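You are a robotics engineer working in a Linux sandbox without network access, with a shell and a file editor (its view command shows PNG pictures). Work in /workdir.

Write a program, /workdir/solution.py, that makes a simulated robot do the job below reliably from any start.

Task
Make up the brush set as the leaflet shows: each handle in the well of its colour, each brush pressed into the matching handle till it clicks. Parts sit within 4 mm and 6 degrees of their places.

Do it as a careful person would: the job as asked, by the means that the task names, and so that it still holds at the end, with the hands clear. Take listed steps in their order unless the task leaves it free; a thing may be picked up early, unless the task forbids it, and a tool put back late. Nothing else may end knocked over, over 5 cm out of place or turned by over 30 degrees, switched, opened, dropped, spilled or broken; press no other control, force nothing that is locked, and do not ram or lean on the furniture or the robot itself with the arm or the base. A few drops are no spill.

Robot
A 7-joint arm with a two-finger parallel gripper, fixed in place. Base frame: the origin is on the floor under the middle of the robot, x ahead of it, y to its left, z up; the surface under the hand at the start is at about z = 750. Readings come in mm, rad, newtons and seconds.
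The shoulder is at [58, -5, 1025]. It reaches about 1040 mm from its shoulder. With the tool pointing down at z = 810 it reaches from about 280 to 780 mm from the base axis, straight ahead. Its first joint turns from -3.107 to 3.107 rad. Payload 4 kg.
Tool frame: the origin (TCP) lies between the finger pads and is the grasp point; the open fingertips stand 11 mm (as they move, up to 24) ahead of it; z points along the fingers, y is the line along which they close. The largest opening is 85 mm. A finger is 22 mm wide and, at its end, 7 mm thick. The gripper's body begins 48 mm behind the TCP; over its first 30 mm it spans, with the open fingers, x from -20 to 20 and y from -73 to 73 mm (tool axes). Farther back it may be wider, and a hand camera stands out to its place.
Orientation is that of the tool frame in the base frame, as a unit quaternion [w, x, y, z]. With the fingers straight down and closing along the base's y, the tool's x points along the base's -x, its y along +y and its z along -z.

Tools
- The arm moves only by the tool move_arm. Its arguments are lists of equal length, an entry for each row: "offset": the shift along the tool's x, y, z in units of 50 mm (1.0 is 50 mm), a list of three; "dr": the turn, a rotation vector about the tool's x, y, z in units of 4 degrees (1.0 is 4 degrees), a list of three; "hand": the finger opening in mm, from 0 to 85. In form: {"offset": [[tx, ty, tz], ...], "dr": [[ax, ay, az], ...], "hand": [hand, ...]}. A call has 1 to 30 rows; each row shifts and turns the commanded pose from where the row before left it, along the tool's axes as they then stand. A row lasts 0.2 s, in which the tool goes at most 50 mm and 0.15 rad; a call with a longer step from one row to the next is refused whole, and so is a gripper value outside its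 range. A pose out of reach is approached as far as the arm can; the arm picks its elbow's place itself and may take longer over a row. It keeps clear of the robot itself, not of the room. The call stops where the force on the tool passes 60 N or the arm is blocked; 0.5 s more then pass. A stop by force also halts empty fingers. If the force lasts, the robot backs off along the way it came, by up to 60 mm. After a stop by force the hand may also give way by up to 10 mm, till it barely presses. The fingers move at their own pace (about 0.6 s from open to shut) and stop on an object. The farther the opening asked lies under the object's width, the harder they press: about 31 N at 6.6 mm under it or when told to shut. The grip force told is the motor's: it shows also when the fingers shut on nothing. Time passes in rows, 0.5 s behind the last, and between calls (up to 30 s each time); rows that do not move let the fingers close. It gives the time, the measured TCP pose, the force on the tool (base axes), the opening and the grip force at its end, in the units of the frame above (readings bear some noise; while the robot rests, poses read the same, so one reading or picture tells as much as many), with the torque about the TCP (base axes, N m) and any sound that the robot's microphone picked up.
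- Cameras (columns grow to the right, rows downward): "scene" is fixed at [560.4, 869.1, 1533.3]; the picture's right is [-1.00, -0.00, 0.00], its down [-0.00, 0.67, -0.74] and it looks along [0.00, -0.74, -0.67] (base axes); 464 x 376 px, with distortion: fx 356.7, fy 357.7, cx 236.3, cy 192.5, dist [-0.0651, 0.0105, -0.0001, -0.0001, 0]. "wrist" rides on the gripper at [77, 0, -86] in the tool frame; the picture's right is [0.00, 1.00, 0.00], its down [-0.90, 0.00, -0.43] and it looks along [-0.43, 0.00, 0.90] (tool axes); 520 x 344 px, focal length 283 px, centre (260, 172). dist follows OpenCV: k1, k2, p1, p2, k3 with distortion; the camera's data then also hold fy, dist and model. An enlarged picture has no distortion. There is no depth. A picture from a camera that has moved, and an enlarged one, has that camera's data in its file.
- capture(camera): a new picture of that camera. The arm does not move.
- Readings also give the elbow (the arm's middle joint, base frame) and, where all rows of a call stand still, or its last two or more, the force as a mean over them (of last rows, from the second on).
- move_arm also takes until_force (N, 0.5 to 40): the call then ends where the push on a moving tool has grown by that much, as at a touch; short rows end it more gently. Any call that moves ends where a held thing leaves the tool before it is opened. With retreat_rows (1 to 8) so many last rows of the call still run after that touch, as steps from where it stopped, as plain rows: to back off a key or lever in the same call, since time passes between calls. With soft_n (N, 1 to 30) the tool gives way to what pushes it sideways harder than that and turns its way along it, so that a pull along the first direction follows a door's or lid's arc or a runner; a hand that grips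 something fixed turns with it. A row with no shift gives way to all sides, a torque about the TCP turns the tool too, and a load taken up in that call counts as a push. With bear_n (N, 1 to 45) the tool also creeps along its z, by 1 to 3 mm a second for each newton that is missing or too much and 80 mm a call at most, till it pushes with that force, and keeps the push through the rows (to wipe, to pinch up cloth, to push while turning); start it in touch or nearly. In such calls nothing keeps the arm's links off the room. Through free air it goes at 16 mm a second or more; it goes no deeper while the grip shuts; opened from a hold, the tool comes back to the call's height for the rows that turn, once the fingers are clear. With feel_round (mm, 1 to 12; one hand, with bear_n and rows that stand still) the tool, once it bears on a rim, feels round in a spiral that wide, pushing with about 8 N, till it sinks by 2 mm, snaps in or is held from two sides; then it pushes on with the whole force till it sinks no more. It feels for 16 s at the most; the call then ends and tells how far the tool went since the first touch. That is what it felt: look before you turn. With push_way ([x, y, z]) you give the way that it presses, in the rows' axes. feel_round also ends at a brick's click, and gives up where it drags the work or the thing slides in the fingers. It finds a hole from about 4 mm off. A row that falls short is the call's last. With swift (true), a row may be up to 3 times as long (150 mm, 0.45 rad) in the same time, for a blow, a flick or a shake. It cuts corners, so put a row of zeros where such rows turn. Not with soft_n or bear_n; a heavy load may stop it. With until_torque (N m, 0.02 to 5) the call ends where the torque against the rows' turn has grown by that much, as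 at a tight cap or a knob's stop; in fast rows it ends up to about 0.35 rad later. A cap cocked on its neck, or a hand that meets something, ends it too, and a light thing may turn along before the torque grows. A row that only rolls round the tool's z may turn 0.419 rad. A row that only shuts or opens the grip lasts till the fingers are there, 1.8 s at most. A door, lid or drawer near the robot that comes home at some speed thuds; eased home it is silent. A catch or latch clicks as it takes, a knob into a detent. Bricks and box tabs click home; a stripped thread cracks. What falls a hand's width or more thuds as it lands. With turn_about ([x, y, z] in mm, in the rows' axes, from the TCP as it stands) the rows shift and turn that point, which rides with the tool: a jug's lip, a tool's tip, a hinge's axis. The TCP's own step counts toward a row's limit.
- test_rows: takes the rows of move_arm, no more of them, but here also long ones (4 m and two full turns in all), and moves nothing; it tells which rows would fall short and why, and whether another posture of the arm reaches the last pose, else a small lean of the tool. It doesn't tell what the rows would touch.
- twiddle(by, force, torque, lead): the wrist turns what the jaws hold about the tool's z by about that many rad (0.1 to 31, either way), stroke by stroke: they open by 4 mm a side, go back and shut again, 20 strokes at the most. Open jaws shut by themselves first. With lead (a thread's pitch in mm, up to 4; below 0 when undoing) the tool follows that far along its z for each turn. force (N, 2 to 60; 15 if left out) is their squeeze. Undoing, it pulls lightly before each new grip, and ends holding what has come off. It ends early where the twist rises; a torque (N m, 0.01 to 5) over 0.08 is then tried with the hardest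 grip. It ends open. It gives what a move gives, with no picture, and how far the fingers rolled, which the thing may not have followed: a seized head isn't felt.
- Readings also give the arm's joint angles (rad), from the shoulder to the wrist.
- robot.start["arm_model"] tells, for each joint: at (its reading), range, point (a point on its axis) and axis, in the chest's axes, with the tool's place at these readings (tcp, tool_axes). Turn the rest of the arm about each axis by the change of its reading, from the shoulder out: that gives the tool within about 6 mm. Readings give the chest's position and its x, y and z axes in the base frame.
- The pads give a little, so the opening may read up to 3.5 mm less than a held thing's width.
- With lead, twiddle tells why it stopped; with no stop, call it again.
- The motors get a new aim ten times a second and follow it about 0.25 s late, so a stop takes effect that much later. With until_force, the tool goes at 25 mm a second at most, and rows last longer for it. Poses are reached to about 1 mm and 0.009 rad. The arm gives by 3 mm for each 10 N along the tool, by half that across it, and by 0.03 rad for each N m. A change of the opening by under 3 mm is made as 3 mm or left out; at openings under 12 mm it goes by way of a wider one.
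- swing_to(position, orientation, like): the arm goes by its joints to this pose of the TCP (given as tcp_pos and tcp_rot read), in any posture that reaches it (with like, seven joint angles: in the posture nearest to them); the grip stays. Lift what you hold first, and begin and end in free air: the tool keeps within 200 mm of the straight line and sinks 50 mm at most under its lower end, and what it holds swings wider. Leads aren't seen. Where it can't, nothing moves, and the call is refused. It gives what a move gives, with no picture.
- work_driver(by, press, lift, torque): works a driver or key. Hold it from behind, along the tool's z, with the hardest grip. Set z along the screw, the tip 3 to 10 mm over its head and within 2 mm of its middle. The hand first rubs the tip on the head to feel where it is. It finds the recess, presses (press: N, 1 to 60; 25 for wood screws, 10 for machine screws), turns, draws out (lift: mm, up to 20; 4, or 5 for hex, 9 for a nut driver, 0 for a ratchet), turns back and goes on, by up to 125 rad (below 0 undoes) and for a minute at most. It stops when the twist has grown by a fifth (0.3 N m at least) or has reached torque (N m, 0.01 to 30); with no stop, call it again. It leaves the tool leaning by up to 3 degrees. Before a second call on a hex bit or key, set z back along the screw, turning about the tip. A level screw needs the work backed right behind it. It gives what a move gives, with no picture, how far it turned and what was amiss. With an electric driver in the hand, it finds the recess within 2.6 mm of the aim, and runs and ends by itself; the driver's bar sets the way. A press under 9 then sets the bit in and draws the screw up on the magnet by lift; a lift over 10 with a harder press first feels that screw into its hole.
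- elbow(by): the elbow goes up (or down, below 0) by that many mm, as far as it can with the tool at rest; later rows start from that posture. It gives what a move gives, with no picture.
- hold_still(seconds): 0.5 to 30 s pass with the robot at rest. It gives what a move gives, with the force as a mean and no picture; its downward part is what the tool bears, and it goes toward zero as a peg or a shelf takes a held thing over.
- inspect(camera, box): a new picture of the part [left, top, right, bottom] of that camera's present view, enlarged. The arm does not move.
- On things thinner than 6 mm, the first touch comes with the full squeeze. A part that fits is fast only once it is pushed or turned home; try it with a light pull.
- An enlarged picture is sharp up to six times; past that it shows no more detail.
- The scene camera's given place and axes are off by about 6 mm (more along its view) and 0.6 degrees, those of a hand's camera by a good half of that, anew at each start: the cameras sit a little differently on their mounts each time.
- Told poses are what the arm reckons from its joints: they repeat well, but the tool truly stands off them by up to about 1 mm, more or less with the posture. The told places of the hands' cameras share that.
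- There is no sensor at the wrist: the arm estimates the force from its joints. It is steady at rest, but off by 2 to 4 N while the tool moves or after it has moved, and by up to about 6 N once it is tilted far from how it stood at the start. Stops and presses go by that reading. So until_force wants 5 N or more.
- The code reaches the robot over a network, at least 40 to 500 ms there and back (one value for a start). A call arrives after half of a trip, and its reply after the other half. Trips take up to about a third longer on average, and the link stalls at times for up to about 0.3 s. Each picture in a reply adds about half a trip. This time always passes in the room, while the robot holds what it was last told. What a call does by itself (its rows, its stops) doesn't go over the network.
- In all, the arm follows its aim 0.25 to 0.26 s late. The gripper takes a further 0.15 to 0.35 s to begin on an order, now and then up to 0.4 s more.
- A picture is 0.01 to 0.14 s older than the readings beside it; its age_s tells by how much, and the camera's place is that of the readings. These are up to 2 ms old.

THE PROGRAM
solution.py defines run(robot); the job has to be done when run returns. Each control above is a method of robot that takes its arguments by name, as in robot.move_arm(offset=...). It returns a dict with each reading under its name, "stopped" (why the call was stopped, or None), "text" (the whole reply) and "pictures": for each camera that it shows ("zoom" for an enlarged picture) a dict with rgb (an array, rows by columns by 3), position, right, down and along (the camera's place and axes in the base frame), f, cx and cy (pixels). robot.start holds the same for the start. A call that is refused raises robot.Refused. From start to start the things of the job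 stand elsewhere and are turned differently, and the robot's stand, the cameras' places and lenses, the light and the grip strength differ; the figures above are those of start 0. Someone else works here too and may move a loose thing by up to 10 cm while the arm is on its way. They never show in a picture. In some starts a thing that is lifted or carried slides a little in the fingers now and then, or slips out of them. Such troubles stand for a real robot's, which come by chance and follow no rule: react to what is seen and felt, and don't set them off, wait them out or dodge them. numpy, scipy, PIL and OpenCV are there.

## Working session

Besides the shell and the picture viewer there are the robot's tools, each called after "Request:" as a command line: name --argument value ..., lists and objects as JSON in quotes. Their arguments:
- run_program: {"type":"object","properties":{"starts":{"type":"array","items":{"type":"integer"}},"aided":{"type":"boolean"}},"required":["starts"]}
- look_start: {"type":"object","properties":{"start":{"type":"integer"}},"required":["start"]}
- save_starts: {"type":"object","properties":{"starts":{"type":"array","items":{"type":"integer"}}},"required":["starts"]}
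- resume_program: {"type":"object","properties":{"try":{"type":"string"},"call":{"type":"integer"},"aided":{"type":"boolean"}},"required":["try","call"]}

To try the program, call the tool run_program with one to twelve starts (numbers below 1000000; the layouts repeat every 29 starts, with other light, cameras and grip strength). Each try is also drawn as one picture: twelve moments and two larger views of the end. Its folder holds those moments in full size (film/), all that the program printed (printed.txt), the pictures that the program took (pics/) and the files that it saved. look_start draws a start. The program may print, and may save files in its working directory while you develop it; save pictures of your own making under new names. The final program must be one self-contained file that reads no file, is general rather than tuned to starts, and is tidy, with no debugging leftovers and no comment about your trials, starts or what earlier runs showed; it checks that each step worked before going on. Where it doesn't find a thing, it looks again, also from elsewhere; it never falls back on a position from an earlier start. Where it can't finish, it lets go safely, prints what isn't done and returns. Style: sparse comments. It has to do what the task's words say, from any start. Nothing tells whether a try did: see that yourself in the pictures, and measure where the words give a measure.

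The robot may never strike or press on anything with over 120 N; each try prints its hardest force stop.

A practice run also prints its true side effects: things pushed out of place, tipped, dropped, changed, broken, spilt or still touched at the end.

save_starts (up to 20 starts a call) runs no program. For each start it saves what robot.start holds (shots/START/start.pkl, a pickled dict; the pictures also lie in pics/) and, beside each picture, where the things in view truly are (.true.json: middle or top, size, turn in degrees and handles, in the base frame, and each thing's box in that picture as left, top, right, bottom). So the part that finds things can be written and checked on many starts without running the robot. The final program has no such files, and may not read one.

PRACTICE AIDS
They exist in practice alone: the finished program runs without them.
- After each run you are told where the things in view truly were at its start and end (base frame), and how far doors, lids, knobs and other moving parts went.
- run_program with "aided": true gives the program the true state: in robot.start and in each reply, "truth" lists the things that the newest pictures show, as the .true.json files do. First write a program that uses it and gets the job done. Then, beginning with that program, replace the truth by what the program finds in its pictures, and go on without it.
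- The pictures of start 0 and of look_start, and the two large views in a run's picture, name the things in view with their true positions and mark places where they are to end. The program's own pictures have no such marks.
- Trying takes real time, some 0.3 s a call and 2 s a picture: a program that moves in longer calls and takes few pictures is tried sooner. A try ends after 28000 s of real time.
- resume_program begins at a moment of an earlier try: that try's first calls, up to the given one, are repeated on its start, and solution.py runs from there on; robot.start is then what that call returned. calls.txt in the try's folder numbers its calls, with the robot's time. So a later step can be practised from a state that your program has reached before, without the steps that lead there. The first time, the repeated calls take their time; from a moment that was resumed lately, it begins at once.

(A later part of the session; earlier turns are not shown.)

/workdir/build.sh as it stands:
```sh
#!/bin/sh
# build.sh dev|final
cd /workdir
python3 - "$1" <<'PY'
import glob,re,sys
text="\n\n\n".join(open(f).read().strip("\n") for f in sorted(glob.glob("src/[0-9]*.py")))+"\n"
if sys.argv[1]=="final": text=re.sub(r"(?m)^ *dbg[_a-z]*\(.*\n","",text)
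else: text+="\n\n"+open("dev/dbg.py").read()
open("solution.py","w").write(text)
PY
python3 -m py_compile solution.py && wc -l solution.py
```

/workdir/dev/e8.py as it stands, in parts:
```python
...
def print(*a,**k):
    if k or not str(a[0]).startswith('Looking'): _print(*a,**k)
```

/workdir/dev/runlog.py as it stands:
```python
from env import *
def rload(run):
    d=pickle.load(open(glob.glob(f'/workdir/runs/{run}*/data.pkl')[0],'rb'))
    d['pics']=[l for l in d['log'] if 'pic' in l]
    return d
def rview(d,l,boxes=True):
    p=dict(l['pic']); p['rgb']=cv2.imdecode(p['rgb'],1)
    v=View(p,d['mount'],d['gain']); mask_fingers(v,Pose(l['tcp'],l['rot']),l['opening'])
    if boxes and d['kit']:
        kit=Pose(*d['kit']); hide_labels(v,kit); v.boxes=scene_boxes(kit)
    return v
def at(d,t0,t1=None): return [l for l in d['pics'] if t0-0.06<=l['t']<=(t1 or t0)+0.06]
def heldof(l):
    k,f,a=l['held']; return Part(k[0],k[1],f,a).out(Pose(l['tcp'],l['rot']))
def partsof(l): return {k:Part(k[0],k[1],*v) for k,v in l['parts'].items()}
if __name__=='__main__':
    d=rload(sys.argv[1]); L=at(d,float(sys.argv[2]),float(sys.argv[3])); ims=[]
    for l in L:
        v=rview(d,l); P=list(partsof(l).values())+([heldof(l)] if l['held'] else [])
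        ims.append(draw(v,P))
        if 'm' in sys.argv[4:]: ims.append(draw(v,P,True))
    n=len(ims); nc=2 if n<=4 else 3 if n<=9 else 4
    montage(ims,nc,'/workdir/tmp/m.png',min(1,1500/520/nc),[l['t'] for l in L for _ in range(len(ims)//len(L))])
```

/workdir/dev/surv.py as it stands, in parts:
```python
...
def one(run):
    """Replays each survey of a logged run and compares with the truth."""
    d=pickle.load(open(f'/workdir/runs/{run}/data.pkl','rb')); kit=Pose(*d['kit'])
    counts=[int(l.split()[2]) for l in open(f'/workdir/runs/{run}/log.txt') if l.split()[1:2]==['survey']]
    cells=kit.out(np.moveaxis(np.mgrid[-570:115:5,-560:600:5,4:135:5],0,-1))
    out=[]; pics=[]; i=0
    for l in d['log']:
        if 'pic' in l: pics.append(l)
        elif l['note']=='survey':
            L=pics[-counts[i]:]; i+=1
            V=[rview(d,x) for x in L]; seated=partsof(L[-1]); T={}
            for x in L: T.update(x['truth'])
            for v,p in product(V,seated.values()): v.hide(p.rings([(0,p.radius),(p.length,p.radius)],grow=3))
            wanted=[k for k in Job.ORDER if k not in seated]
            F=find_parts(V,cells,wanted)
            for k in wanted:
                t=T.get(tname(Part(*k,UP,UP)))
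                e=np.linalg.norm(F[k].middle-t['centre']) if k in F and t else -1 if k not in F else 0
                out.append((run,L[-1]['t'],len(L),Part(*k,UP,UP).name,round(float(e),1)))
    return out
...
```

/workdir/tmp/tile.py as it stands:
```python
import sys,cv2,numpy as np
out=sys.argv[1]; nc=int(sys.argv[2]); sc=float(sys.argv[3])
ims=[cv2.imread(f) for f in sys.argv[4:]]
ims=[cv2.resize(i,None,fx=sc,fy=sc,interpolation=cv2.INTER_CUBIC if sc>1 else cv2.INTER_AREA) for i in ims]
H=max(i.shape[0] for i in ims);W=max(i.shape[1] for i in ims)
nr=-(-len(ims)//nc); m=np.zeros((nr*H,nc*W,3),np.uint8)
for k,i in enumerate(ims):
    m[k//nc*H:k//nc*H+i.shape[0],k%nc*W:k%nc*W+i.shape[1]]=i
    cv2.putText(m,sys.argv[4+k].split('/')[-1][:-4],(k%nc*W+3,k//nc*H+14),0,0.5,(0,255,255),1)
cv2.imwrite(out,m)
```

```bash
cd /workdir; cat tmp/surv.txt; for s in 13; do grep -E "DROP|TROUBLE|setup|survey|thud|plan purple" runs/028_start$s/log.txt | cut -c1-400; done; python3 dev/summ.py 028 | cut -c1-150
```

```text
579
017_start42 716.2 11 yellow brush -1.0
021_start86 328.9 20 orange handle 10.6
021_start86 524.9 20 orange handle 11.7
  66.9 survey 11 [('green handle', [-116.0, 134.0, 12.0], [-0.0, -0.0, 1.0]), ('blue handle', [-121.0, 80.0, 12.0], [-0.0, -0.0, 1.0]), ('blue brush', [-148.0, -155.0, 27.0], [-1.0, -0.1, -0.0]), ('yellow brush', [-130.0, -217.0, 14.0], [-0.0, -0.0, 1.0]), ('orange brush', [-195.0, -282.0, 14.0], [-0.0, 0.0, 1.0]), ('purple handle', [-186.0, 351.0, 0.0], [0.0, -0.0, 1.0]), ('yellow handle', [-166.
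 102.8 plan purple handle 5.9 [28.  0. 60.] [-0.5   0.   -0.87] 33.0 body
 128.7 setup trouble stopped in row 10: the held thing left the tool; the commanded pose is now the measured one
 129.9   reply None ['heard: thud'] [ 272. -266.  836.] [-1.2 -1.2 -1. ]
 286.0 survey 28 [('blue handle', [-121.0, 80.0, 12.0], [-0.0, 0.0, 1.0]), ('blue brush', [-148.0, -155.0, 27.0], [-1.0, -0.1, -0.0]), ('orange brush', [-195.0, -282.0, 14.0], [-0.0, 0.0, 1.0]), ('yellow handle', [-166.0, 33.0, 12.0], [-0.0, 0.0, 1.0]), ('yellow brush', [-130.0, -217.0, 14.0], [0.0, -0.0, 1.0]), ('green handle', [-116.0, 133.0, 12.0], [-0.0, -0.0, 1.0]), ('green brush', [-65.0, -2
 349.9 DROP yellow brush [-505. -240.   10.]
 397.5 DROP orange brush [-505.  -90.    8.]
 430.5 DROP blue brush [-505.   60.   15.]
 481.8 DROP green brush [-505.  210.   12.]
 525.2 DROP orange handle [-505.  360.   35.]
 564.6 DROP yellow handle [-505.  510.   35.]
 692.5 survey 28 [('blue handle', [-122.0, 80.0, 12.0], [-0.0, 0.0, 1.0]), ('red brush', [-66.0, -218.0, 15.0], [0.0, -0.0, 1.0]), ('green brush', [-456.0, 178.0, 15.0], [-0.9, 0.5, -0.0]), ('green handle', [-117.0, 133.0, 12.0], [-0.0, -0.0, 1.0]), ('orange brush', [-537.0, -142.0, 8.0], [0.5, 0.8, 0.0]), ('yellow brush', [-533.0, -186.0, 12.0], [0.5, -0.9, -0.0]), ('blue brush', [-554.0, 23.0, 1
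 939.3 TROUBLE the purple handle is not in sight
1065.9 survey 28 [('red brush', [-66.0, -218.0, 15.0], [0.0, 0.0, 1.0]), ('green brush', [-456.0, 178.0, 15.0], [-0.9, 0.5, -0.0]), ('orange brush', [-537.0, -141.0, 8.0], [0.5, 0.8, 0.0]), ('yellow brush', [-533.0, -186.0, 12.0], [0.5, -0.9, -0.0]), ('purple brush', [-30.0, -290.0, 19.0], [0.2, -1.0, -0.0]), ('blue brush', [-554.0, 24.0, 17.0], [0.8, 0.6, -0.0])]
1065.9 TROUBLE the purple handle is not in sight
1206.7 survey 28 [('red brush', [-66.0, -218.0, 15.0], [0.0, 0.0, 1.0]), ('green brush', [-456.0, 178.0, 15.0], [-0.9, 0.5, -0.0]), ('yellow brush', [-533.0, -186.0, 12.0], [0.5, -0.9, -0.0]), ('blue brush', [-554.0, 24.0, 17.0], [0.8, 0.6, -0.0]), ('orange brush', [-537.0, -142.0, 8.0], [0.5, 0.8, 0.0]), ('purple brush', [-30.0, -290.0, 19.0], [0.2, -1.0, -0.0])]
1206.7 TROUBLE the purple handle is not in sight
1344.8 survey 28 [('red brush', [-66.0, -218.0, 15.0], [0.0, -0.0, 1.0]), ('green brush', [-455.0, 178.0, 15.0], [-0.9, 0.5, -0.0]), ('purple brush', [-31.0, -290.0, 20.0], [0.2, -1.0, -0.0]), ('yellow brush', [-533.0, -186.0, 12.0], [0.5, -0.9, -0.0]), ('orange brush', [-536.0, -141.0, 8.0], [0.5, 0.8, 0.0]), ('blue brush', [-554.0, 24.0, 17.0], [0.8, 0.6, -0.0])]
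1344.8 TROUBLE the purple handle is not in sight
1475.3 survey 28 [('red brush', [-66.0, -218.0, 15.0], [0.0, -0.0, 1.0]), ('green brush', [-455.0, 178.0, 15.0], [-0.9, 0.5, -0.0]), ('orange brush', [-536.0, -141.0, 9.0], [0.5, 0.8, 0.0]), ('yellow brush', [-533.0, -186.0, 12.0], [0.5, -0.9, -0.0]), ('purple brush', [-31.0, -290.0, 20.0], [0.2, -1.0, -0.0]), ('blue brush', [-554.0, 24.0, 17.0], [0.8, 0.6, -0.0])]
== 028_start13 examines 17 picks 17 noway 0 fmax 2.0 tilt 0 1764.5 cpu 305.96
    129.9   reply None ['heard: thud'] [ 272. -266.  836.] [-1.2 -1.2 -1. ]
     286.0 survey 28 [('
    320.2 examine yellow brush 0.7 0.76 err [-0.1 -0.6 -0.3] tilt 0/0
    445.6 examine green brush 0.66 1.2 err [ 1.  -0.2 -1.4] tilt 0/0
     692.5 survey 28 [('
    939.3 TROUBLE the purple handle is not in sight
    1065.9 survey 28 [('
    1065.9 TROUBLE the purple handle is not in sight
    1206.7 survey 28 [('
    1206.7 TROUBLE the purple handle is not in sight
    1344.8 survey 28 [('
    1344.8 TROUBLE the purple handle is not in sight
    1475.3 survey 28 [('
    1551.8 weakplan orange brush 0.3
== 028_start21 examines 21 picks 21 noway 0 fmax 3.3 tilt 0 1366.0 cpu 146.69
    210.8 examine yellow brush 0.7 1.49 err [-0.3 -0.3  0.1] tilt 0/0
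     576.0 survey 28 [('
    1066.8 weakplan orange brush 0.1
    yellow brush 1141.4 held 0.48 [-0.2 -1.1 3.6] 0.81 0.81 err [ 1.7 0.9 -1.5] tilt 2/1
== 028_start6 examines 22 picks 21 noway 2 fmax 4.2 tilt 0 1394.8 cpu 193.67
    106.2 examine blue brush 0.9 3.9 err [-1.8 -0.5 -2.6] tilt 93/90
    212.0 examine purple brush 0.06 13.17 err [42.9 67.8 -4.3] tilt 82/90
     342.7 survey 28 [('
    475.7 examine green brush 0.7 1.49 err [-0.3 -0.8 -0.4] tilt 1/0
     633.8 survey 28 [('
    760.1 low elbow 998.1 891.1
    1130.5 low elbow 988.0 900.1
    1156.4 MISS yellow brush -1.4
== 028_start9 examines 22 picks 22 noway 0 fmax 1.3 tilt 0 1403.1 cpu 190.17
    71.7 secure blue brush
    294.6 examine yellow brush 0.7 2.03 err [ 0.4  0.7 -0.3] tilt 0/0
     523.0 survey 28 [('
     673.7 survey 28 [('
    green handle  899.6 held 0.87 [0.4 0.1 4.5] 0.85 0.84 err [ 0.5 2.4 -2.4] tilt 0/0
    yellow brush 1126.8 held 0.46 [-0.2 -0.4 3.6] 0.9 0.88 err [ 0.8 1.4 -2.4] tilt 1/1
    1227.7 TROUBLE stopped in row 15: the held thing left the tool; the commanded pose is now the measured one
```

View /workdir/runs/028_start13/film.png

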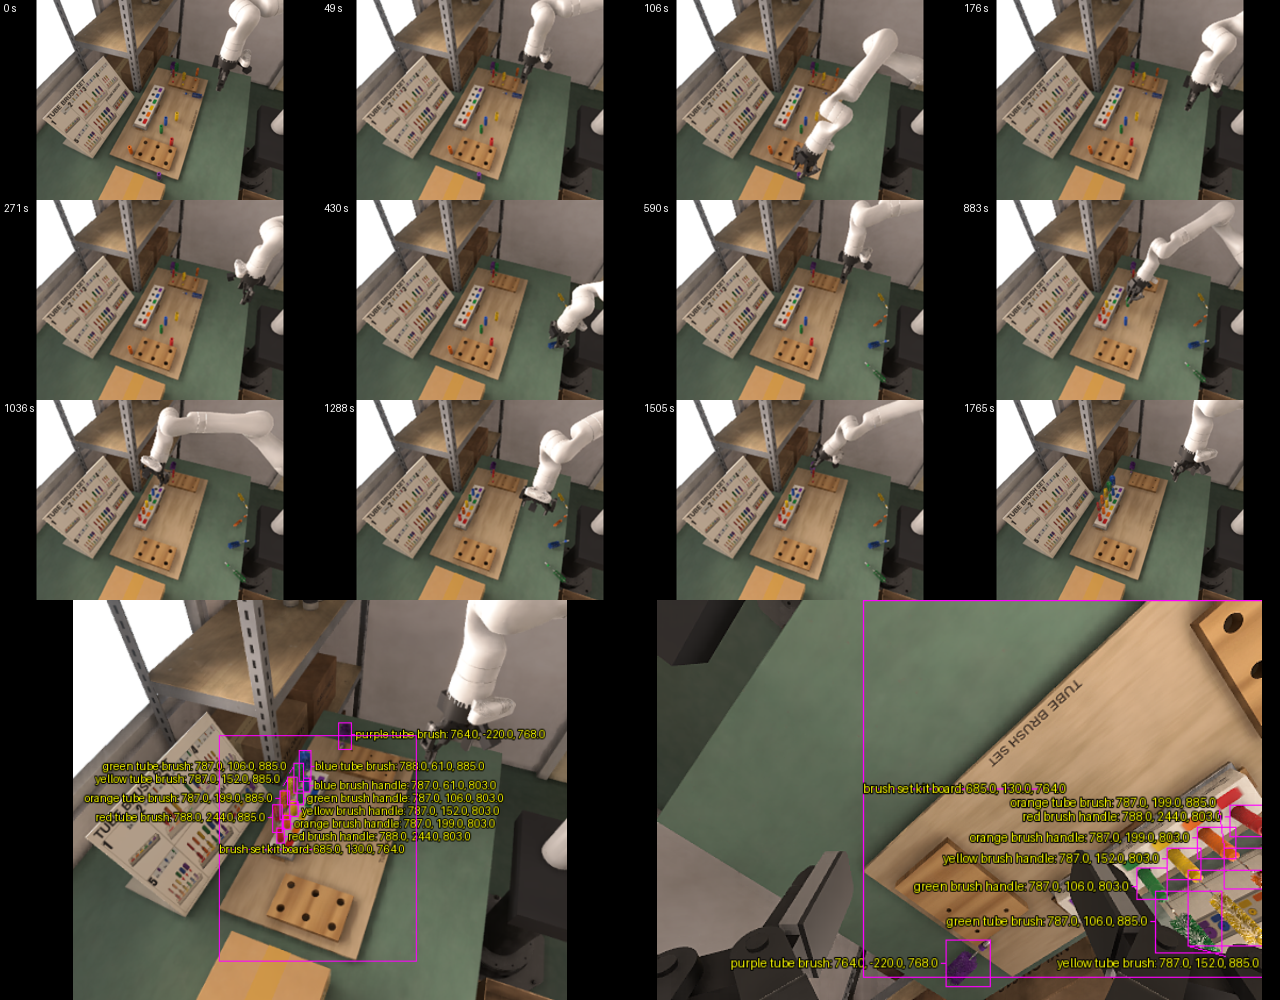

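```bash
cd /workdir/dev; sed 's/-570:115:5,-560:600:5/-520:115:5,-560:480:5/' surv.py > surv_old.py; python3 - <<'E'
import surv_old
for run in ('017_start42','021_start86'):
    for r in surv_old.one(run):
        if not 0<=r[4]<5: print(*r)
E
rm surv_old.py; cd ..; ./build.sh final; diff solution.py tmp/solution_026.py; grep -n -E "dbg|truth|open\(|pickle" solution.py; awk 'length>120' solution.py | wc -l; python3 -m pyflakes solution.py 2>&1 | head; grep -n -E "^\s*#|  # " solution.py
```

```text
017_start42 716.2 11 yellow brush -1.0
021_start86 328.9 20 orange handle 10.6
021_start86 524.9 20 orange handle 11.7
1490 solution.py
41c41
< # Camera stations over the kit (x, y, turn); each further round is for what is still missing.
---
> # Camera stations over the kit (x, y, turn); the second round is for what the first has missed.
45,47c45
<             (-330, 380, -1.6), (-160, 400, -1.6), (-20, 300, -1.6), (-20, 0, -1.6)),
<            ((-420, 150, -1.6), (-420, -150, -1.6), (-470, -340), (-470, -220), (-470, 80), (-470, 220), (-470, 380),
<             (-470, 520)))
---
>             (-330, 380, -1.6), (-160, 400, -1.6), (-20, 300, -1.6), (-20, 0, -1.6)))
1072c1070
<         cells = self.kit.out(np.moveaxis(np.mgrid[-570:115:5, -560:600:5, 4:135:5], 0, -1))
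---
>         cells = self.kit.out(np.moveaxis(np.mgrid[-520:115:5, -560:480:5, 4:135:5], 0, -1))
0
python3.13: No module named pyflakes
17:# Kit sizes in mm. Kit frame: origin on the table under the stand's middle, x to the back, y to the red end.
34:# For each colour, the least saturation at each hue; wood and cardboard lie between orange and yellow.
41:# Camera stations over the kit (x, y, turn); each further round is for what is still missing.
49:# Spots to feel for an opening (ahead of the camera, sideways), in rounds; depth is what a camera tells least well.
54:# The wrist's least distance from the shoulder, and the elbow's least height.
859:        # Shelf and leaflet can't be passed over, so plans keep farther from them than the way there has to.
993:    # Looking
1085:    # Moving
1144:    # Taking
1239:    # Putting down
1393:    # The job
```

```bash
cd /workdir; cp solution.py tmp/solution_029.py; rm -rf tmp/src_029; cp -r src tmp/src_029; python3 -c "
for s in (328,331,332,333,335,338,339,340,343,344,346,347): print(s,s%29,end='; ')"
```

```text
328 9; 331 12; 332 13; 333 14; 335 16; 338 19; 339 20; 340 21; 343 24; 344 25; 346 27; 347 28; 
```

Request:
run_program --starts '[328,331,332,333,335,338,339,340,343,344,346,347]'

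```text
start 328: the program ran to its end; ended at 680 s after 519 calls; force stops 0; side effects: none; picture: runs/029_start328/film.png
truly, at the start (base frame, mm): red brush handle middle [438.0, 323.0, 785.0], turned 53.0 degrees; orange brush handle middle [491.0, 170.0, 797.0], turned -85.0 degrees; yellow brush handle middle [722.0, 357.0, 797.0], turned 66.0 degrees; green brush handle middle [512.0, 75.0, 797.0], turned 64.0 degrees; blue brush handle middle [478.0, 309.0, 797.0], turned -64.0 degrees; purple brush handle middle [595.0, 175.0, 797.0], turned -28.0 degrees; red tube brush middle [665.0, -138.0, 824.0], turned 0.0 degrees; orange tube brush middle [535.0, -202.0, 824.0], turned 0.0 degrees; yellow tube brush middle [600.0, -138.0, 824.0], turned 0.0 degrees; green tube brush middle [665.0, -202.0, 824.0], turned 0.0 degrees; blue tube brush middle [726.0, -240.0, 777.0], turned -80.0 degrees; purple tube brush middle [437.0, -30.0, 767.0], turned -177.0 degrees
truly, at the end (base frame, mm): red brush handle middle [737.0, 195.0, 803.0], turned 64.0 degrees; orange brush handle middle [737.0, 149.0, 803.0], turned 15.0 degrees; yellow brush handle middle [737.0, 103.0, 803.0], turned 76.0 degrees; green brush handle middle [737.0, 56.0, 803.0], turned 63.0 degrees; blue brush handle middle [738.0, 10.0, 803.0], turned -71.0 degrees; purple brush handle middle [737.0, -35.0, 803.0], turned -48.0 degrees; red tube brush middle [737.0, 195.0, 885.0], turned 0.0 degrees; orange tube brush middle [737.0, 149.0, 885.0], turned 50.0 degrees; yellow tube brush middle [737.0, 103.0, 885.0], turned 0.0 degrees; green tube brush middle [737.0, 56.0, 885.0], turned 0.0 degrees; blue tube brush middle [738.0, 10.0, 885.0], turned -122.0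 degrees; purple tube brush middle [737.0, -35.0, 885.0], turned -126.0 degrees; brush set kit board middle [635.0, 80.0, 764.0], turned -90.0 degrees; white brush stand middle [730.0, 80.0, 778.0], turned -90.0 degrees
The brush set is made up.

start 331: the program ran to its end; ended at 933 s after 663 calls; force stops 0; side effects: none; picture: runs/029_start331/film.png
truly, at the start (base frame, mm): red brush handle middle [640.0, 11.0, 797.0], turned -170.0 degrees; orange brush handle middle [505.0, 258.0, 797.0], turned 1.0 degrees; yellow brush handle middle [470.0, 347.0, 797.0], turned 65.0 degrees; green brush handle middle [497.0, -10.0, 797.0], turned -19.0 degrees; blue brush handle middle [466.0, 292.0, 797.0], turned -139.0 degrees; purple brush handle middle [551.0, 230.0, 797.0], turned -116.0 degrees; red tube brush middle [665.0, -138.0, 824.0], turned 0.0 degrees; orange tube brush middle [535.0, -202.0, 824.0], turned 0.0 degrees; yellow tube brush middle [600.0, -138.0, 824.0], turned 0.0 degrees; green tube brush middle [665.0, -202.0, 824.0], turned 0.0 degrees; blue tube brush middle [773.0, -338.0, 765.0], turned 146.0 degrees; purple tube brush middle [520.0, -303.0, 768.0], turned -80.0 degrees; brush set kit board middle [635.0, 80.0, 764.0], turned -90.0 degrees; white brush stand middle [730.0, 80.0, 778.0], turned -90.0 degrees
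truly, at the end (base frame, mm): red brush handle middle [738.0, 194.0, 803.0], turned -169.0 degrees; orange brush handle middle [737.0, 148.0, 803.0], turned 81.0 degrees; yellow brush handle middle [738.0, 102.0, 803.0], turned 66.0 degrees; green brush handle middle [738.0, 56.0, 803.0], turned -16.0 degrees; blue brush handle middle [737.0, 10.0, 803.0], turned -138.0 degrees; purple brush handle middle [737.0, -36.0, 803.0], turned -100.0 degrees; red tube brush middle [738.0, 194.0, 885.0], turned -29.0 degrees; orange tube brush middle [737.0, 148.0, 885.0], turned -20.0 degrees; yellow tube brush middle [738.0, 102.0, 885.0], turned 1.0 degrees; green tube brush middle [738.0, 56.0, 885.0], turned 6.0 degrees; blue tube brush middle [737.0, 10.0, 885.0], turned -121.0 degrees; purple tube brush middle [737.0, -36.0, 885.0], turned 42.0 degrees; brush set kit board middle [635.0, 80.0, 764.0], turned -90.0 degrees; white brush stand middle [730.0, 80.0, 778.0], turned -90.0 degrees
Looking again: stopped in row 14: the held thing left the tool; the commanded pose is now the measured one
Looking again: stopped in row 11: the held thing left the tool; the commanded pose is now the measured one
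The brush set is made up.

start 332: the program ran to its end; ended at 881 s after 643 calls; force stops 0; side effects: none; picture: runs/029_start332/film.png
truly, at the start (base frame, mm): red brush handle middle [592.0, 312.0, 797.0], turned -94.0 degrees; orange brush handle middle [761.0, 417.0, 797.0], turned 154.0 degrees; yellow brush handle middle [613.0, 163.0, 797.0], turned -99.0 degrees; green brush handle middle [663.0, 263.0, 797.0], turned 70.0 degrees; blue brush handle middle [658.0, 210.0, 797.0], turned 94.0 degrees; purple brush handle middle [593.0, 480.0, 785.0], turned -148.0 degrees; red tube brush middle [715.0, -88.0, 824.0], turned 0.0 degrees; orange tube brush middle [585.0, -152.0, 824.0], turned 0.0 degrees; yellow tube brush middle [650.0, -88.0, 824.0], turned 0.0 degrees; green tube brush middle [715.0, -152.0, 824.0], turned 0.0 degrees; blue tube brush middle [572.0, -32.0, 776.0], turned 96.0 degrees; purple tube brush middle [760.0, -220.0, 768.0], turned -78.0 degrees
truly, at the end (base frame, mm): red brush handle middle [787.0, 245.0, 803.0], turned -88.0 degrees; orange brush handle middle [787.0, 199.0, 803.0], turned 175.0 degrees; yellow brush handle middle [787.0, 153.0, 803.0], turned -89.0 degrees; green brush handle middle [787.0, 106.0, 803.0], turned -127.0 degrees; blue brush handle middle [787.0, 61.0, 803.0], turned 119.0 degrees; purple brush handle middle [787.0, 15.0, 803.0], turned -168.0 degrees; red tube brush middle [787.0, 245.0, 885.0], turned 15.0 degrees; orange tube brush middle [787.0, 199.0, 885.0], turned 25.0 degrees; yellow tube brush middle [787.0, 153.0, 885.0], turned 4.0 degrees; green tube brush middle [787.0, 106.0, 885.0], turned 5.0 degrees; blue tube brush middle [787.0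, 61.0, 885.0], turned -105.0 degrees; purple tube brush middle [787.0, 15.0, 885.0], turned -135.0 degrees; brush set kit board middle [685.0, 130.0, 764.0], turned -90.0 degrees; white brush stand middle [780.0, 130.0, 778.0], turned -90.0 degrees
Looking again: the green handle did not come away
The brush set is made up.

start 333: the program ran to its end; ended at 825 s after 529 calls; force stops 0; side effects: none; picture: runs/029_start333/film.png
truly, at the start (base frame, mm): red brush handle middle [659.0, 262.0, 797.0], turned 36.0 degrees; orange brush handle middle [471.0, 279.0, 797.0], turned -78.0 degrees; yellow brush handle middle [555.0, 439.0, 782.0], turned 177.0 degrees; green brush handle middle [629.0, 215.0, 797.0], turned 35.0 degrees; blue brush handle middle [714.0, 272.0, 797.0], turned -26.0 degrees; purple brush handle middle [502.0, 425.0, 785.0], turned 94.0 degrees; red tube brush middle [665.0, -138.0, 824.0], turned 0.0 degrees; orange tube brush middle [535.0, -202.0, 824.0], turned 0.0 degrees; yellow tube brush middle [600.0, -138.0, 824.0], turned 0.0 degrees; green tube brush middle [665.0, -202.0, 824.0], turned 0.0 degrees; blue tube brush middle [635.0, -31.0, 777.0], turned 76.0 degrees; purple tube brush middle [507.0, -259.0, 778.0], turned -29.0 degrees
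truly, at the end (base frame, mm): red brush handle middle [737.0, 194.0, 803.0], turned 41.0 degrees; orange brush handle middle [737.0, 148.0, 803.0], turned 22.0 degrees; yellow brush handle middle [737.0, 102.0, 803.0], turned 110.0 degrees; green brush handle middle [738.0, 56.0, 803.0], turned 60.0 degrees; blue brush handle middle [738.0, 10.0, 803.0], turned -27.0 degrees; purple brush handle middle [739.0, -35.0, 803.0], turned 108.0 degrees; red tube brush middle [737.0, 194.0, 885.0], turned 0.0 degrees; orange tube brush middle [737.0, 148.0, 885.0], turned 45.0 degrees; yellow tube brush middle [737.0, 102.0, 885.0], turned 5.0 degrees; green tube brush middle [738.0, 56.0, 885.0], turned 6.0 degrees; blue tube brush middle [738.0, 10.0, 885.0], turned -104.0 degrees; purple tube brush middle [739.0, -35.0, 885.0], turned 175.0 degrees; brush set kit board middle [635.0, 80.0, 764.0], turned -90.0 degrees; white brush stand middle [730.0, 80.0, 778.0], turned -90.0 degrees
The brush set is made up.

start 335: the program ran to its end; ended at 610 s after 485 calls; force stops 0; side effects: none; picture: runs/029_start335/film.png
truly, at the start (base frame, mm): red brush handle middle [626.0, 471.0, 785.0], turned -20.0 degrees; orange brush handle middle [758.0, 389.0, 797.0], turned -105.0 degrees; yellow brush handle middle [487.0, 440.0, 797.0], turned 80.0 degrees; green brush handle middle [491.0, 131.0, 797.0], turned 98.0 degrees; blue brush handle middle [645.0, 232.0, 797.0], turned 135.0 degrees; purple brush handle middle [546.0, 125.0, 797.0], turned 122.0 degrees; red tube brush middle [665.0, -88.0, 824.0], turned 0.0 degrees; orange tube brush middle [535.0, -152.0, 824.0], turned 0.0 degrees; yellow tube brush middle [600.0,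 -88.0, 824.0], turned 0.0 degrees; green tube brush middle [665.0, -152.0, 824.0], turned 0.0 degrees; blue tube brush middle [534.0, -14.0, 776.0], turned 76.0 degrees; purple tube brush middle [396.0, -53.0, 767.0], turned 141.0 degrees; brush set kit board middle [635.0, 130.0, 764.0], turned -90.0 degrees; white brush stand middle [730.0, 130.0, 778.0], turned -90.0 degrees
truly, at the end (base frame, mm): red brush handle middle [737.0, 246.0, 803.0], turned -21.0 degrees; orange brush handle middle [737.0, 198.0, 803.0], turned -84.0 degrees; yellow brush handle middle [737.0, 152.0, 803.0], turned 75.0 degrees; green brush handle middle [737.0, 106.0, 803.0], turned 101.0 degrees; blue brush handle middle [737.0, 60.0, 803.0], turned 135.0 degrees; purple brush handle middle [738.0, 15.0, 803.0], turned 137.0 degrees; red tube brush middle [737.0, 246.0, 885.0], turned 0.0 degrees; orange tube brush middle [737.0, 198.0, 885.0], turned 55.0 degrees; yellow tube brush middle [737.0, 152.0, 885.0], turned 8.0 degrees; green tube brush middle [737.0, 106.0, 885.0], turned 11.0 degrees; blue tube brush middle [737.0, 60.0, 885.0], turned -140.0 degrees; purple tube brush middle [738.0, 15.0, 885.0], turned 80.0 degrees; brush set kit board middle [635.0, 130.0, 764.0], turned -90.0 degrees; white brush stand middle [730.0, 130.0, 778.0], turned -90.0 degrees
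The brush set is made up.

start 338: the program ran to its end; ended at 645 s after 482 calls; force stops 0; side effects: none; picture: runs/029_start338/film.png
truly, at the start (base frame, mm): red brush handle middle [441.0, 120.0, 785.0], turned -78.0 degrees; orange brush handle middle [510.0, 210.0, 797.0], turned -96.0 degrees; yellow brush handle middle [558.0, 445.0, 785.0], turned 63.0 degrees; green brush handle middle [573.0, 401.0, 797.0], turned 165.0 degrees; blue brush handle middle [627.0, 439.0, 783.0], turned -104.0 degrees; purple brush handle middle [726.0, 264.0, 797.0], turned 171.0 degrees; red tube brush middle [665.0, -138.0, 824.0], turned 0.0 degrees; orange tube brush middle [535.0, -202.0, 824.0], turned 0.0 degrees; yellow tube brush middle [600.0, -138.0, 824.0], turned 0.0 degrees; green tube brush middle [665.0, -202.0, 824.0], turned 0.0 degrees; blue tube brush middle [418.0, -76.0, 764.0], turned 168.0 degrees; purple tube brush middle [548.0, 66.0, 780.0], turned -74.0 degrees; brush set kit board middle [635.0, 80.0, 764.0], turned -90.0 degrees; white brush stand middle [730.0, 80.0, 778.0], turned -90.0 degrees
truly, at the end (base frame, mm): red brush handle middle [737.0, 194.0, 803.0], turned -68.0 degrees; orange brush handle middle [737.0, 148.0, 803.0], turned 3.0 degrees; yellow brush handle middle [738.0, 102.0, 803.0], turned 29.0 degrees; green brush handle middle [737.0, 56.0, 803.0], turned 174.0 degrees; blue brush handle middle [737.0, 11.0, 803.0], turned -160.0 degrees; purple brush handle middle [738.0, -36.0, 803.0], turned -135.0 degrees; red tube brush middle [737.0, 194.0, 885.0], turned 0.0 degrees; orange tube brush middle [737.0, 148.0, 885.0], turned 45.0 degrees; yellow tube brush middle [738.0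, 102.0, 885.0], turned 5.0 degrees; green tube brush middle [737.0, 56.0, 885.0], turned 11.0 degrees; blue tube brush middle [737.0, 11.0, 885.0], turned 10.0 degrees; purple tube brush middle [738.0, -36.0, 885.0], turned -73.0 degrees; brush set kit board middle [635.0, 80.0, 764.0], turned -90.0 degrees; white brush stand middle [730.0, 80.0, 778.0], turned -90.0 degrees
The brush set is made up.

start 339: the program ran to its end; ended at 741 s after 535 calls; force stops 0; side effects: none; picture: runs/029_start339/film.png
truly, at the start (base frame, mm): red brush handle middle [727.0, 446.0, 759.0], turned 174.0 degrees; orange brush handle middle [757.0, 304.0, 797.0], turned 81.0 degrees; yellow brush handle middle [543.0, 98.0, 797.0], turned 34.0 degrees; green brush handle middle [506.0, 399.0, 797.0], turned 13.0 degrees; blue brush handle middle [540.0, 60.0, 797.0], turned -54.0 degrees; purple brush handle middle [565.0, 439.0, 785.0], turned -175.0 degrees; red tube brush middle [665.0, -138.0, 824.0], turned 0.0 degrees; orange tube brush middle [536.0, -207.0, 825.0], turned 0.0 degrees; yellow tube brush middle [600.0, -138.0, 824.0], turned 0.0 degrees; green tube brush middle [665.0, -202.0, 824.0], turned 0.0 degrees; blue tube brush middle [528.0, -74.0, 777.0], turned 65.0 degrees; purple tube brush middle [550.0, -179.0, 795.0], turned 64.0 degrees; brush set kit board middle [635.0, 80.0, 764.0], turned -90.0 degrees; white brush stand middle [730.0, 80.0, 778.0], turned -90.0 degrees
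truly, at the end (base frame, mm): red brush handle middle [737.0, 194.0, 803.0], turned 30.0 degrees; orange brush handle middle [737.0, 148.0, 803.0], turned 138.0 degrees; yellow brush handle middle [737.0, 103.0, 803.0], turned 174.0 degrees; green brush handle middle [737.0, 56.0, 803.0], turned 23.0 degrees; blue brush handle middle [737.0, 11.0, 803.0], turned -59.0 degrees; purple brush handle middle [737.0, -36.0, 803.0], turned 168.0 degrees; red tube brush middle [737.0, 194.0, 885.0], turned 0.0 degrees; orange tube brush middle [737.0, 148.0, 885.0], turned 130.0 degrees; yellow tube brush middle [737.0, 103.0, 885.0], turned -5.0 degrees; green tube brush middle [737.0, 56.0, 885.0], turned 10.0 degrees; blue tube brush middle [737.0, 11.0, 885.0], turned -81.0 degrees; purple tube brush middle [737.0, -36.0, 885.0], turned -135.0 degrees; brush set kit board middle [635.0, 80.0, 764.0], turned -90.0 degrees; white brush stand middle [730.0, 80.0, 778.0], turned -90.0 degrees
The brush set is made up.

start 340: the program ran to its end; ended at 741 s after 583 calls; force stops 0; side effects: none; picture: runs/029_start340/film.png
truly, at the start (base frame, mm): red brush handle middle [711.0, 400.0, 797.0], turned -114.0 degrees; orange brush handle middle [416.0, 372.0, 759.0], turned 95.0 degrees; yellow brush handle middle [484.0, 203.0, 797.0], turned 42.0 degrees; green brush handle middle [550.0, 215.0, 797.0], turned 167.0 degrees; blue brush handle middle [666.0, 14.0, 797.0], turned -2.0 degrees; purple brush handle middle [735.0, 267.0, 797.0], turned 156.0 degrees; red tube brush middle [665.0, -138.0, 824.0], turned 0.0 degrees; orange tube brush middle [535.0, -202.0, 824.0], turned 0.0 degrees; yellow tube brush middle [600.0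, -138.0, 824.0], turned 0.0 degrees; green tube brush middle [665.0, -202.0, 824.0], turned 0.0 degrees; blue tube brush middle [643.0, 166.0, 776.0], turned -14.0 degrees; purple tube brush middle [428.0, -215.0, 767.0], turned -145.0 degrees
truly, at the end (base frame, mm): red brush handle middle [738.0, 195.0, 803.0], turned -114.0 degrees; orange brush handle middle [737.0, 149.0, 803.0], turned -33.0 degrees; yellow brush handle middle [737.0, 102.0, 803.0], turned 43.0 degrees; green brush handle middle [737.0, 56.0, 803.0], turned 168.0 degrees; blue brush handle middle [737.0, 10.0, 803.0], turned 8.0 degrees; purple brush handle middle [737.0, -35.0, 803.0], turned 166.0 degrees; red tube brush middle [738.0, 195.0, 885.0], turned 0.0 degrees; orange tube brush middle [737.0, 149.0, 885.0], turned 43.0 degrees; yellow tube brush middle [737.0, 102.0, 885.0], turned 1.0 degrees; green tube brush middle [737.0, 56.0, 885.0], turned 10.0 degrees; blue tube brush middle [737.0, 10.0, 885.0], turned -96.0 degrees; purple tube brush middle [737.0, -35.0, 885.0], turned 103.0 degrees; brush set kit board middle [635.0, 80.0, 764.0], turned -90.0 degrees; white brush stand middle [730.0, 80.0, 778.0], turned -90.0 degrees
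The brush set is made up.

start 343: the program ran to its end; ended at 875 s after 495 calls; force stops 0; side effects: none; picture: runs/029_start343/film.png
truly, at the start (base frame, mm): red brush handle middle [756.0, 304.0, 797.0], turned -69.0 degrees; orange brush handle middle [684.0, 420.0, 785.0], turned -89.0 degrees; yellow brush handle middle [615.0, 428.0, 785.0], turned 58.0 degrees; green brush handle middle [576.0, 224.0, 797.0], turned 13.0 degrees; blue brush handle middle [657.0, 248.0, 797.0], turned 77.0 degrees; purple brush handle middle [474.0, 259.0, 797.0], turned -39.0 degrees; red tube brush middle [665.0, -138.0, 824.0], turned 0.0 degrees; orange tube brush middle [535.0, -202.0, 824.0], turned 0.0 degrees; yellow tube brush middle [600.0, -138.0, 824.0], turned 0.0 degrees; green tube brush middle [665.0, -202.0, 824.0], turned 0.0 degrees; blue tube brush middle [532.0, -269.0, 767.0], turned -134.0 degrees; purple tube brush middle [583.0, -17.0, 780.0], turned 83.0 degrees; brush set kit board middle [635.0, 80.0, 764.0], turned -90.0 degrees; white brush stand middle [730.0, 80.0, 778.0], turned -90.0 degrees
truly, at the end (base frame, mm): red brush handle middle [737.0, 195.0, 803.0], turned -70.0 degrees; orange brush handle middle [737.0, 148.0, 803.0], turned -99.0 degrees; yellow brush handle middle [737.0, 102.0, 803.0], turned 57.0 degrees; green brush handle middle [737.0, 56.0, 803.0], turned 15.0 degrees; blue brush handle middle [737.0, 10.0, 803.0], turned 77.0 degrees; purple brush handle middle [737.0, -36.0, 803.0], turned -29.0 degrees; red tube brush middle [737.0, 195.0, 885.0], turned 0.0 degrees; orange tube brush middle [737.0, 148.0, 885.0], turned 32.0 degrees; yellow tube brush middle [737.0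, 102.0, 885.0], turned 1.0 degrees; green tube brush middle [737.0, 56.0, 885.0], turned 6.0 degrees; blue tube brush middle [737.0, 10.0, 885.0], turned -125.0 degrees; purple tube brush middle [737.0, -36.0, 885.0], turned -72.0 degrees; brush set kit board middle [635.0, 80.0, 764.0], turned -90.0 degrees; white brush stand middle [730.0, 80.0, 778.0], turned -90.0 degrees
The brush set is made up.

start 344: the program ran to its end; ended at 758 s after 484 calls; force stops 0; side effects: none; picture: runs/029_start344/film.png
truly, at the start (base frame, mm): red brush handle middle [531.0, -447.0, 785.0], turned -80.0 degrees; orange brush handle middle [458.0, -464.0, 797.0], turned -17.0 degrees; yellow brush handle middle [609.0, -706.0, 797.0], turned 57.0 degrees; green brush handle middle [305.0, -556.0, 797.0], turned -139.0 degrees; blue brush handle middle [405.0, -603.0, 797.0], turned 26.0 degrees; purple brush handle middle [367.0, -442.0, 785.0], turned -150.0 degrees; red tube brush middle [62.0, -665.0, 824.0], turned -90.0 degrees; orange tube brush middle [-2.0, -535.0, 824.0], turned -90.0 degrees; yellow tube brush middle [62.0, -600.0, 824.0], turned -90.0 degrees; green tube brush middle [-2.0, -665.0, 824.0], turned -90.0 degrees; blue tube brush middle [158.0, -541.0, 777.0], turned -44.0 degrees; purple tube brush middle [-26.0, -394.0, 768.0], turned -83.0 degrees
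truly, at the end (base frame, mm): red brush handle middle [394.0, -737.0, 803.0], turned -50.0 degrees; orange brush handle middle [348.0, -737.0, 803.0], turned 3.0 degrees; yellow brush handle middle [303.0, -738.0, 803.0], turned 71.0 degrees; green brush handle middle [256.0, -738.0, 803.0], turned -150.0 degrees; blue brush handle middle [211.0, -738.0, 803.0], turned 27.0 degrees; purple brush handle middle [164.0, -737.0, 803.0], turned -155.0 degrees; red tube brush middle [394.0, -737.0, 885.0], turned -65.0 degrees; orange tube brush middle [348.0, -737.0, 885.0], turned -69.0 degrees; yellow tube brush middle [303.0, -738.0, 885.0], turned -91.0 degrees; green tube brush middle [256.0, -738.0, 885.0], turned -81.0 degrees; blue tube brush middle [211.0, -738.0, 885.0], turned -169.0 degrees; purple tube brush middle [164.0, -737.0, 885.0], turned -67.0 degrees; brush set kit board middle [280.0, -635.0, 764.0], turned 180.0 degrees
The brush set is made up.

start 346: the program ran to its end; ended at 629 s after 492 calls; force stops 0; side effects: none; picture: runs/029_start346/film.png
truly, at the start (base frame, mm): red brush handle middle [574.0, 425.0, 785.0], turned -43.0 degrees; orange brush handle middle [514.0, 153.0, 797.0], turned 78.0 degrees; yellow brush handle middle [738.0, 346.0, 797.0], turned -116.0 degrees; green brush handle middle [514.0, 14.0, 797.0], turned 58.0 degrees; blue brush handle middle [655.0, -14.0, 797.0], turned -42.0 degrees; purple brush handle middle [523.0, 421.0, 785.0], turned -31.0 degrees; red tube brush middle [665.0, -138.0, 824.0], turned 0.0 degrees; orange tube brush middle [535.0, -202.0, 824.0], turned 0.0 degrees; yellow tube brush middle [600.0, -138.0, 824.0], turned 0.0 degrees; green tube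 brush middle [665.0, -202.0, 824.0], turned 0.0 degrees; blue tube brush middle [625.0, -291.0, 764.0], turned -110.0 degrees; purple tube brush middle [494.0, -59.0, 779.0], turned 112.0 degrees
truly, at the end (base frame, mm): red brush handle middle [737.0, 195.0, 803.0], turned -73.0 degrees; orange brush handle middle [737.0, 148.0, 803.0], turned 78.0 degrees; yellow brush handle middle [737.0, 102.0, 803.0], turned -105.0 degrees; green brush handle middle [737.0, 56.0, 803.0], turned 58.0 degrees; blue brush handle middle [738.0, 10.0, 803.0], turned -27.0 degrees; purple brush handle middle [737.0, -36.0, 803.0], turned -16.0 degrees; red tube brush middle [737.0, 195.0, 885.0], turned 0.0 degrees; orange tube brush middle [737.0, 148.0, 885.0], turned 50.0 degrees; yellow tube brush middle [737.0, 102.0, 885.0], turned 1.0 degrees; green tube brush middle [737.0, 56.0, 885.0], turned 11.0 degrees; blue tube brush middle [738.0, 10.0, 885.0], turned -156.0 degrees; purple tube brush middle [737.0, -36.0, 885.0], turned -99.0 degrees; brush set kit board middle [635.0, 80.0, 764.0], turned -90.0 degrees; white brush stand middle [730.0, 80.0, 778.0], turned -90.0 degrees
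The brush set is made up.

start 347: the program ran to its end; ended at 990 s after 741 calls; force stops 0; side effects: none; picture: runs/029_start347/film.png
truly, at the start (base frame, mm): red brush handle middle [483.0, 88.0, 797.0], turned -121.0 degrees; orange brush handle middle [713.0, 490.0, 782.0], turned -151.0 degrees; yellow brush handle middle [537.0, 489.0, 782.0], turned 96.0 degrees; green brush handle middle [514.0, 15.0, 797.0], turned -20.0 degrees; blue brush handle middle [482.0, 408.0, 797.0], turned 110.0 degrees; purple brush handle middle [537.0, 147.0, 797.0], turned 36.0 degrees; red tube brush middle [665.0, -88.0, 824.0], turned 0.0 degrees; orange tube brush middle [535.0, -152.0, 824.0], turned 0.0 degrees; yellow tube brush middle [600.0, -88.0, 824.0], turned 0.0 degrees; green tube brush middle [665.0, -152.0, 824.0], turned 0.0 degrees; blue tube brush middle [675.0, -241.0, 765.0], turned -27.0 degrees; purple tube brush middle [598.0, -3.0, 780.0], turned 67.0 degrees
truly, at the end (base frame, mm): red brush handle middle [737.0, 245.0, 803.0], turned -105.0 degrees; orange brush handle middle [737.0, 200.0, 803.0], turned -12.0 degrees; yellow brush handle middle [737.0, 152.0, 803.0], turned 44.0 degrees; green brush handle middle [737.0, 106.0, 803.0], turned -7.0 degrees; blue brush handle middle [737.0, 60.0, 803.0], turned 109.0 degrees; purple brush handle middle [737.0, 14.0, 803.0], turned 54.0 degrees; red tube brush middle [737.0, 245.0, 885.0], turned 0.0 degrees; orange tube brush middle [737.0, 200.0, 885.0], turned 39.0 degrees; yellow tube brush middle [737.0, 152.0, 885.0], turned 64.0 degrees; green tube brush middle [737.0, 106.0, 885.0], turned 15.0 degrees; blue tube brush middle [737.0, 60.0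, 885.0], turned -105.0 degrees; purple tube brush middle [737.0, 14.0, 885.0], turned -125.0 degrees; brush set kit board middle [635.0, 130.0, 764.0], turned -90.0 degrees; white brush stand middle [730.0, 130.0, 778.0], turned -90.0 degrees
Looking again: stopped in row 7: the held thing left the tool; the commanded pose is now the measured one
Looking again: the fingers missed the orange handle
Looking again: stopped in row 7: the held thing left the tool; the commanded pose is now the measured one
The brush set is made up.
```

```bash
cd /workdir; cmp solution.py tmp/solution_029.py && echo same; python3 tmp/tile.py tmp/m.png 4 0.8 $(for d in runs/029_start*; do ls $d/film/11_*.png; done); ls runs/029_start332/pics | grep png | sed -n 25,75p | tr '\n' ' '
```

```text
same
089_zoom.png 090_zoom.png 099_wrist.png 100_zoom.png 104_wrist.png 105_zoom.png 109_wrist.png 110_zoom.png 134_wrist.png 135_zoom.png 136_zoom.png 145_wrist.png 146_zoom.png 151_wrist.png 152_zoom.png 155_wrist.png 156_zoom.png 173_wrist.png 174_zoom.png 175_zoom.png 184_wrist.png 185_zoom.png 189_wrist.png 190_zoom.png 193_wrist.png 194_zoom.png 216_wrist.png 219_wrist.png 222_wrist.png 225_wrist.png 228_wrist.png 232_wrist.png 235_wrist.png 238_wrist.png 241_wrist.png 244_wrist.png 248_wrist.png 253_wrist.png 254_zoom.png 257_wrist.png 258_zoom.png 282_wrist.png 283_zoom.png 286_wrist.png 287_zoom.png 304_wrist.png 305_zoom.png 306_zoom.png 314_wrist.png 315_zoom.png 320_wrist.png 
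```

View /workdir/tmp/m.png

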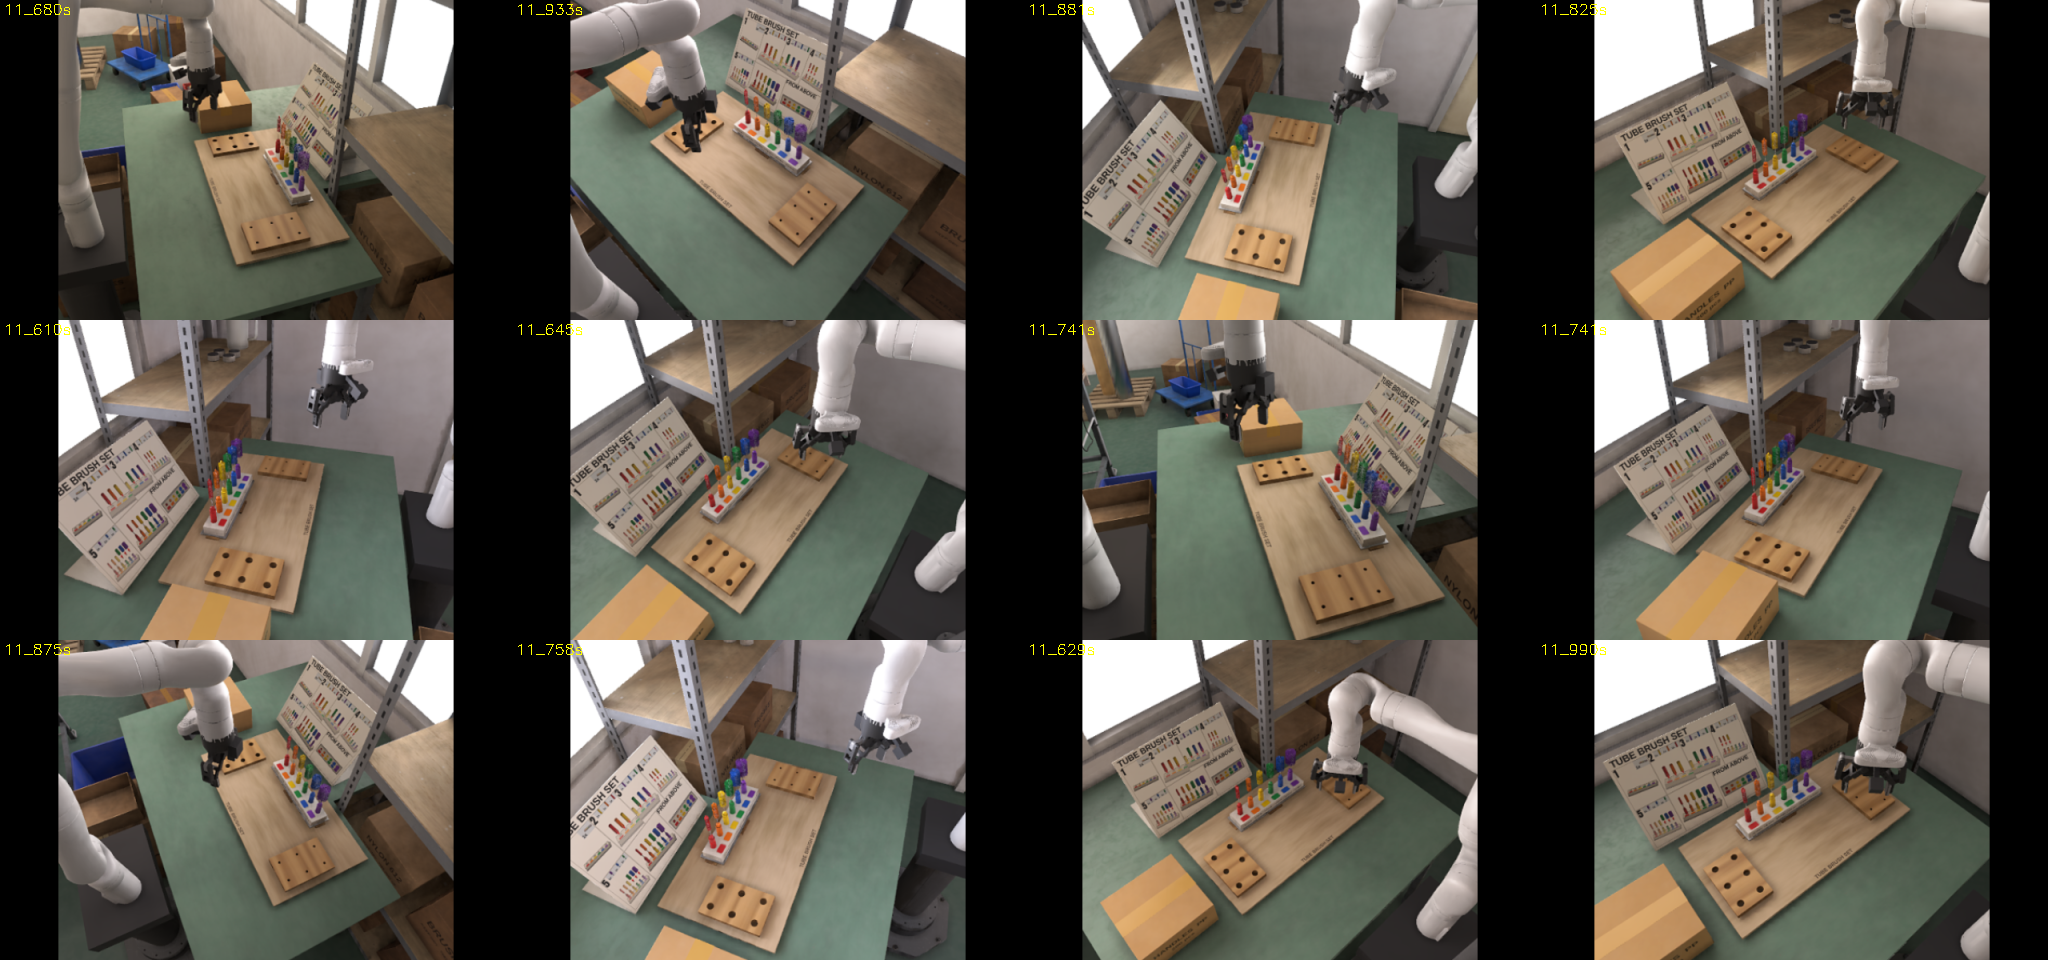

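```bash
cd /workdir; P=runs/029_start332/pics; python3 tmp/tile.py tmp/m.png 3 0.9 $P/189_wrist.png $P/193_wrist.png $P/216_wrist.png $P/219_wrist.png $P/253_wrist.png $P/257_wrist.png
```

```text
(no output)
```

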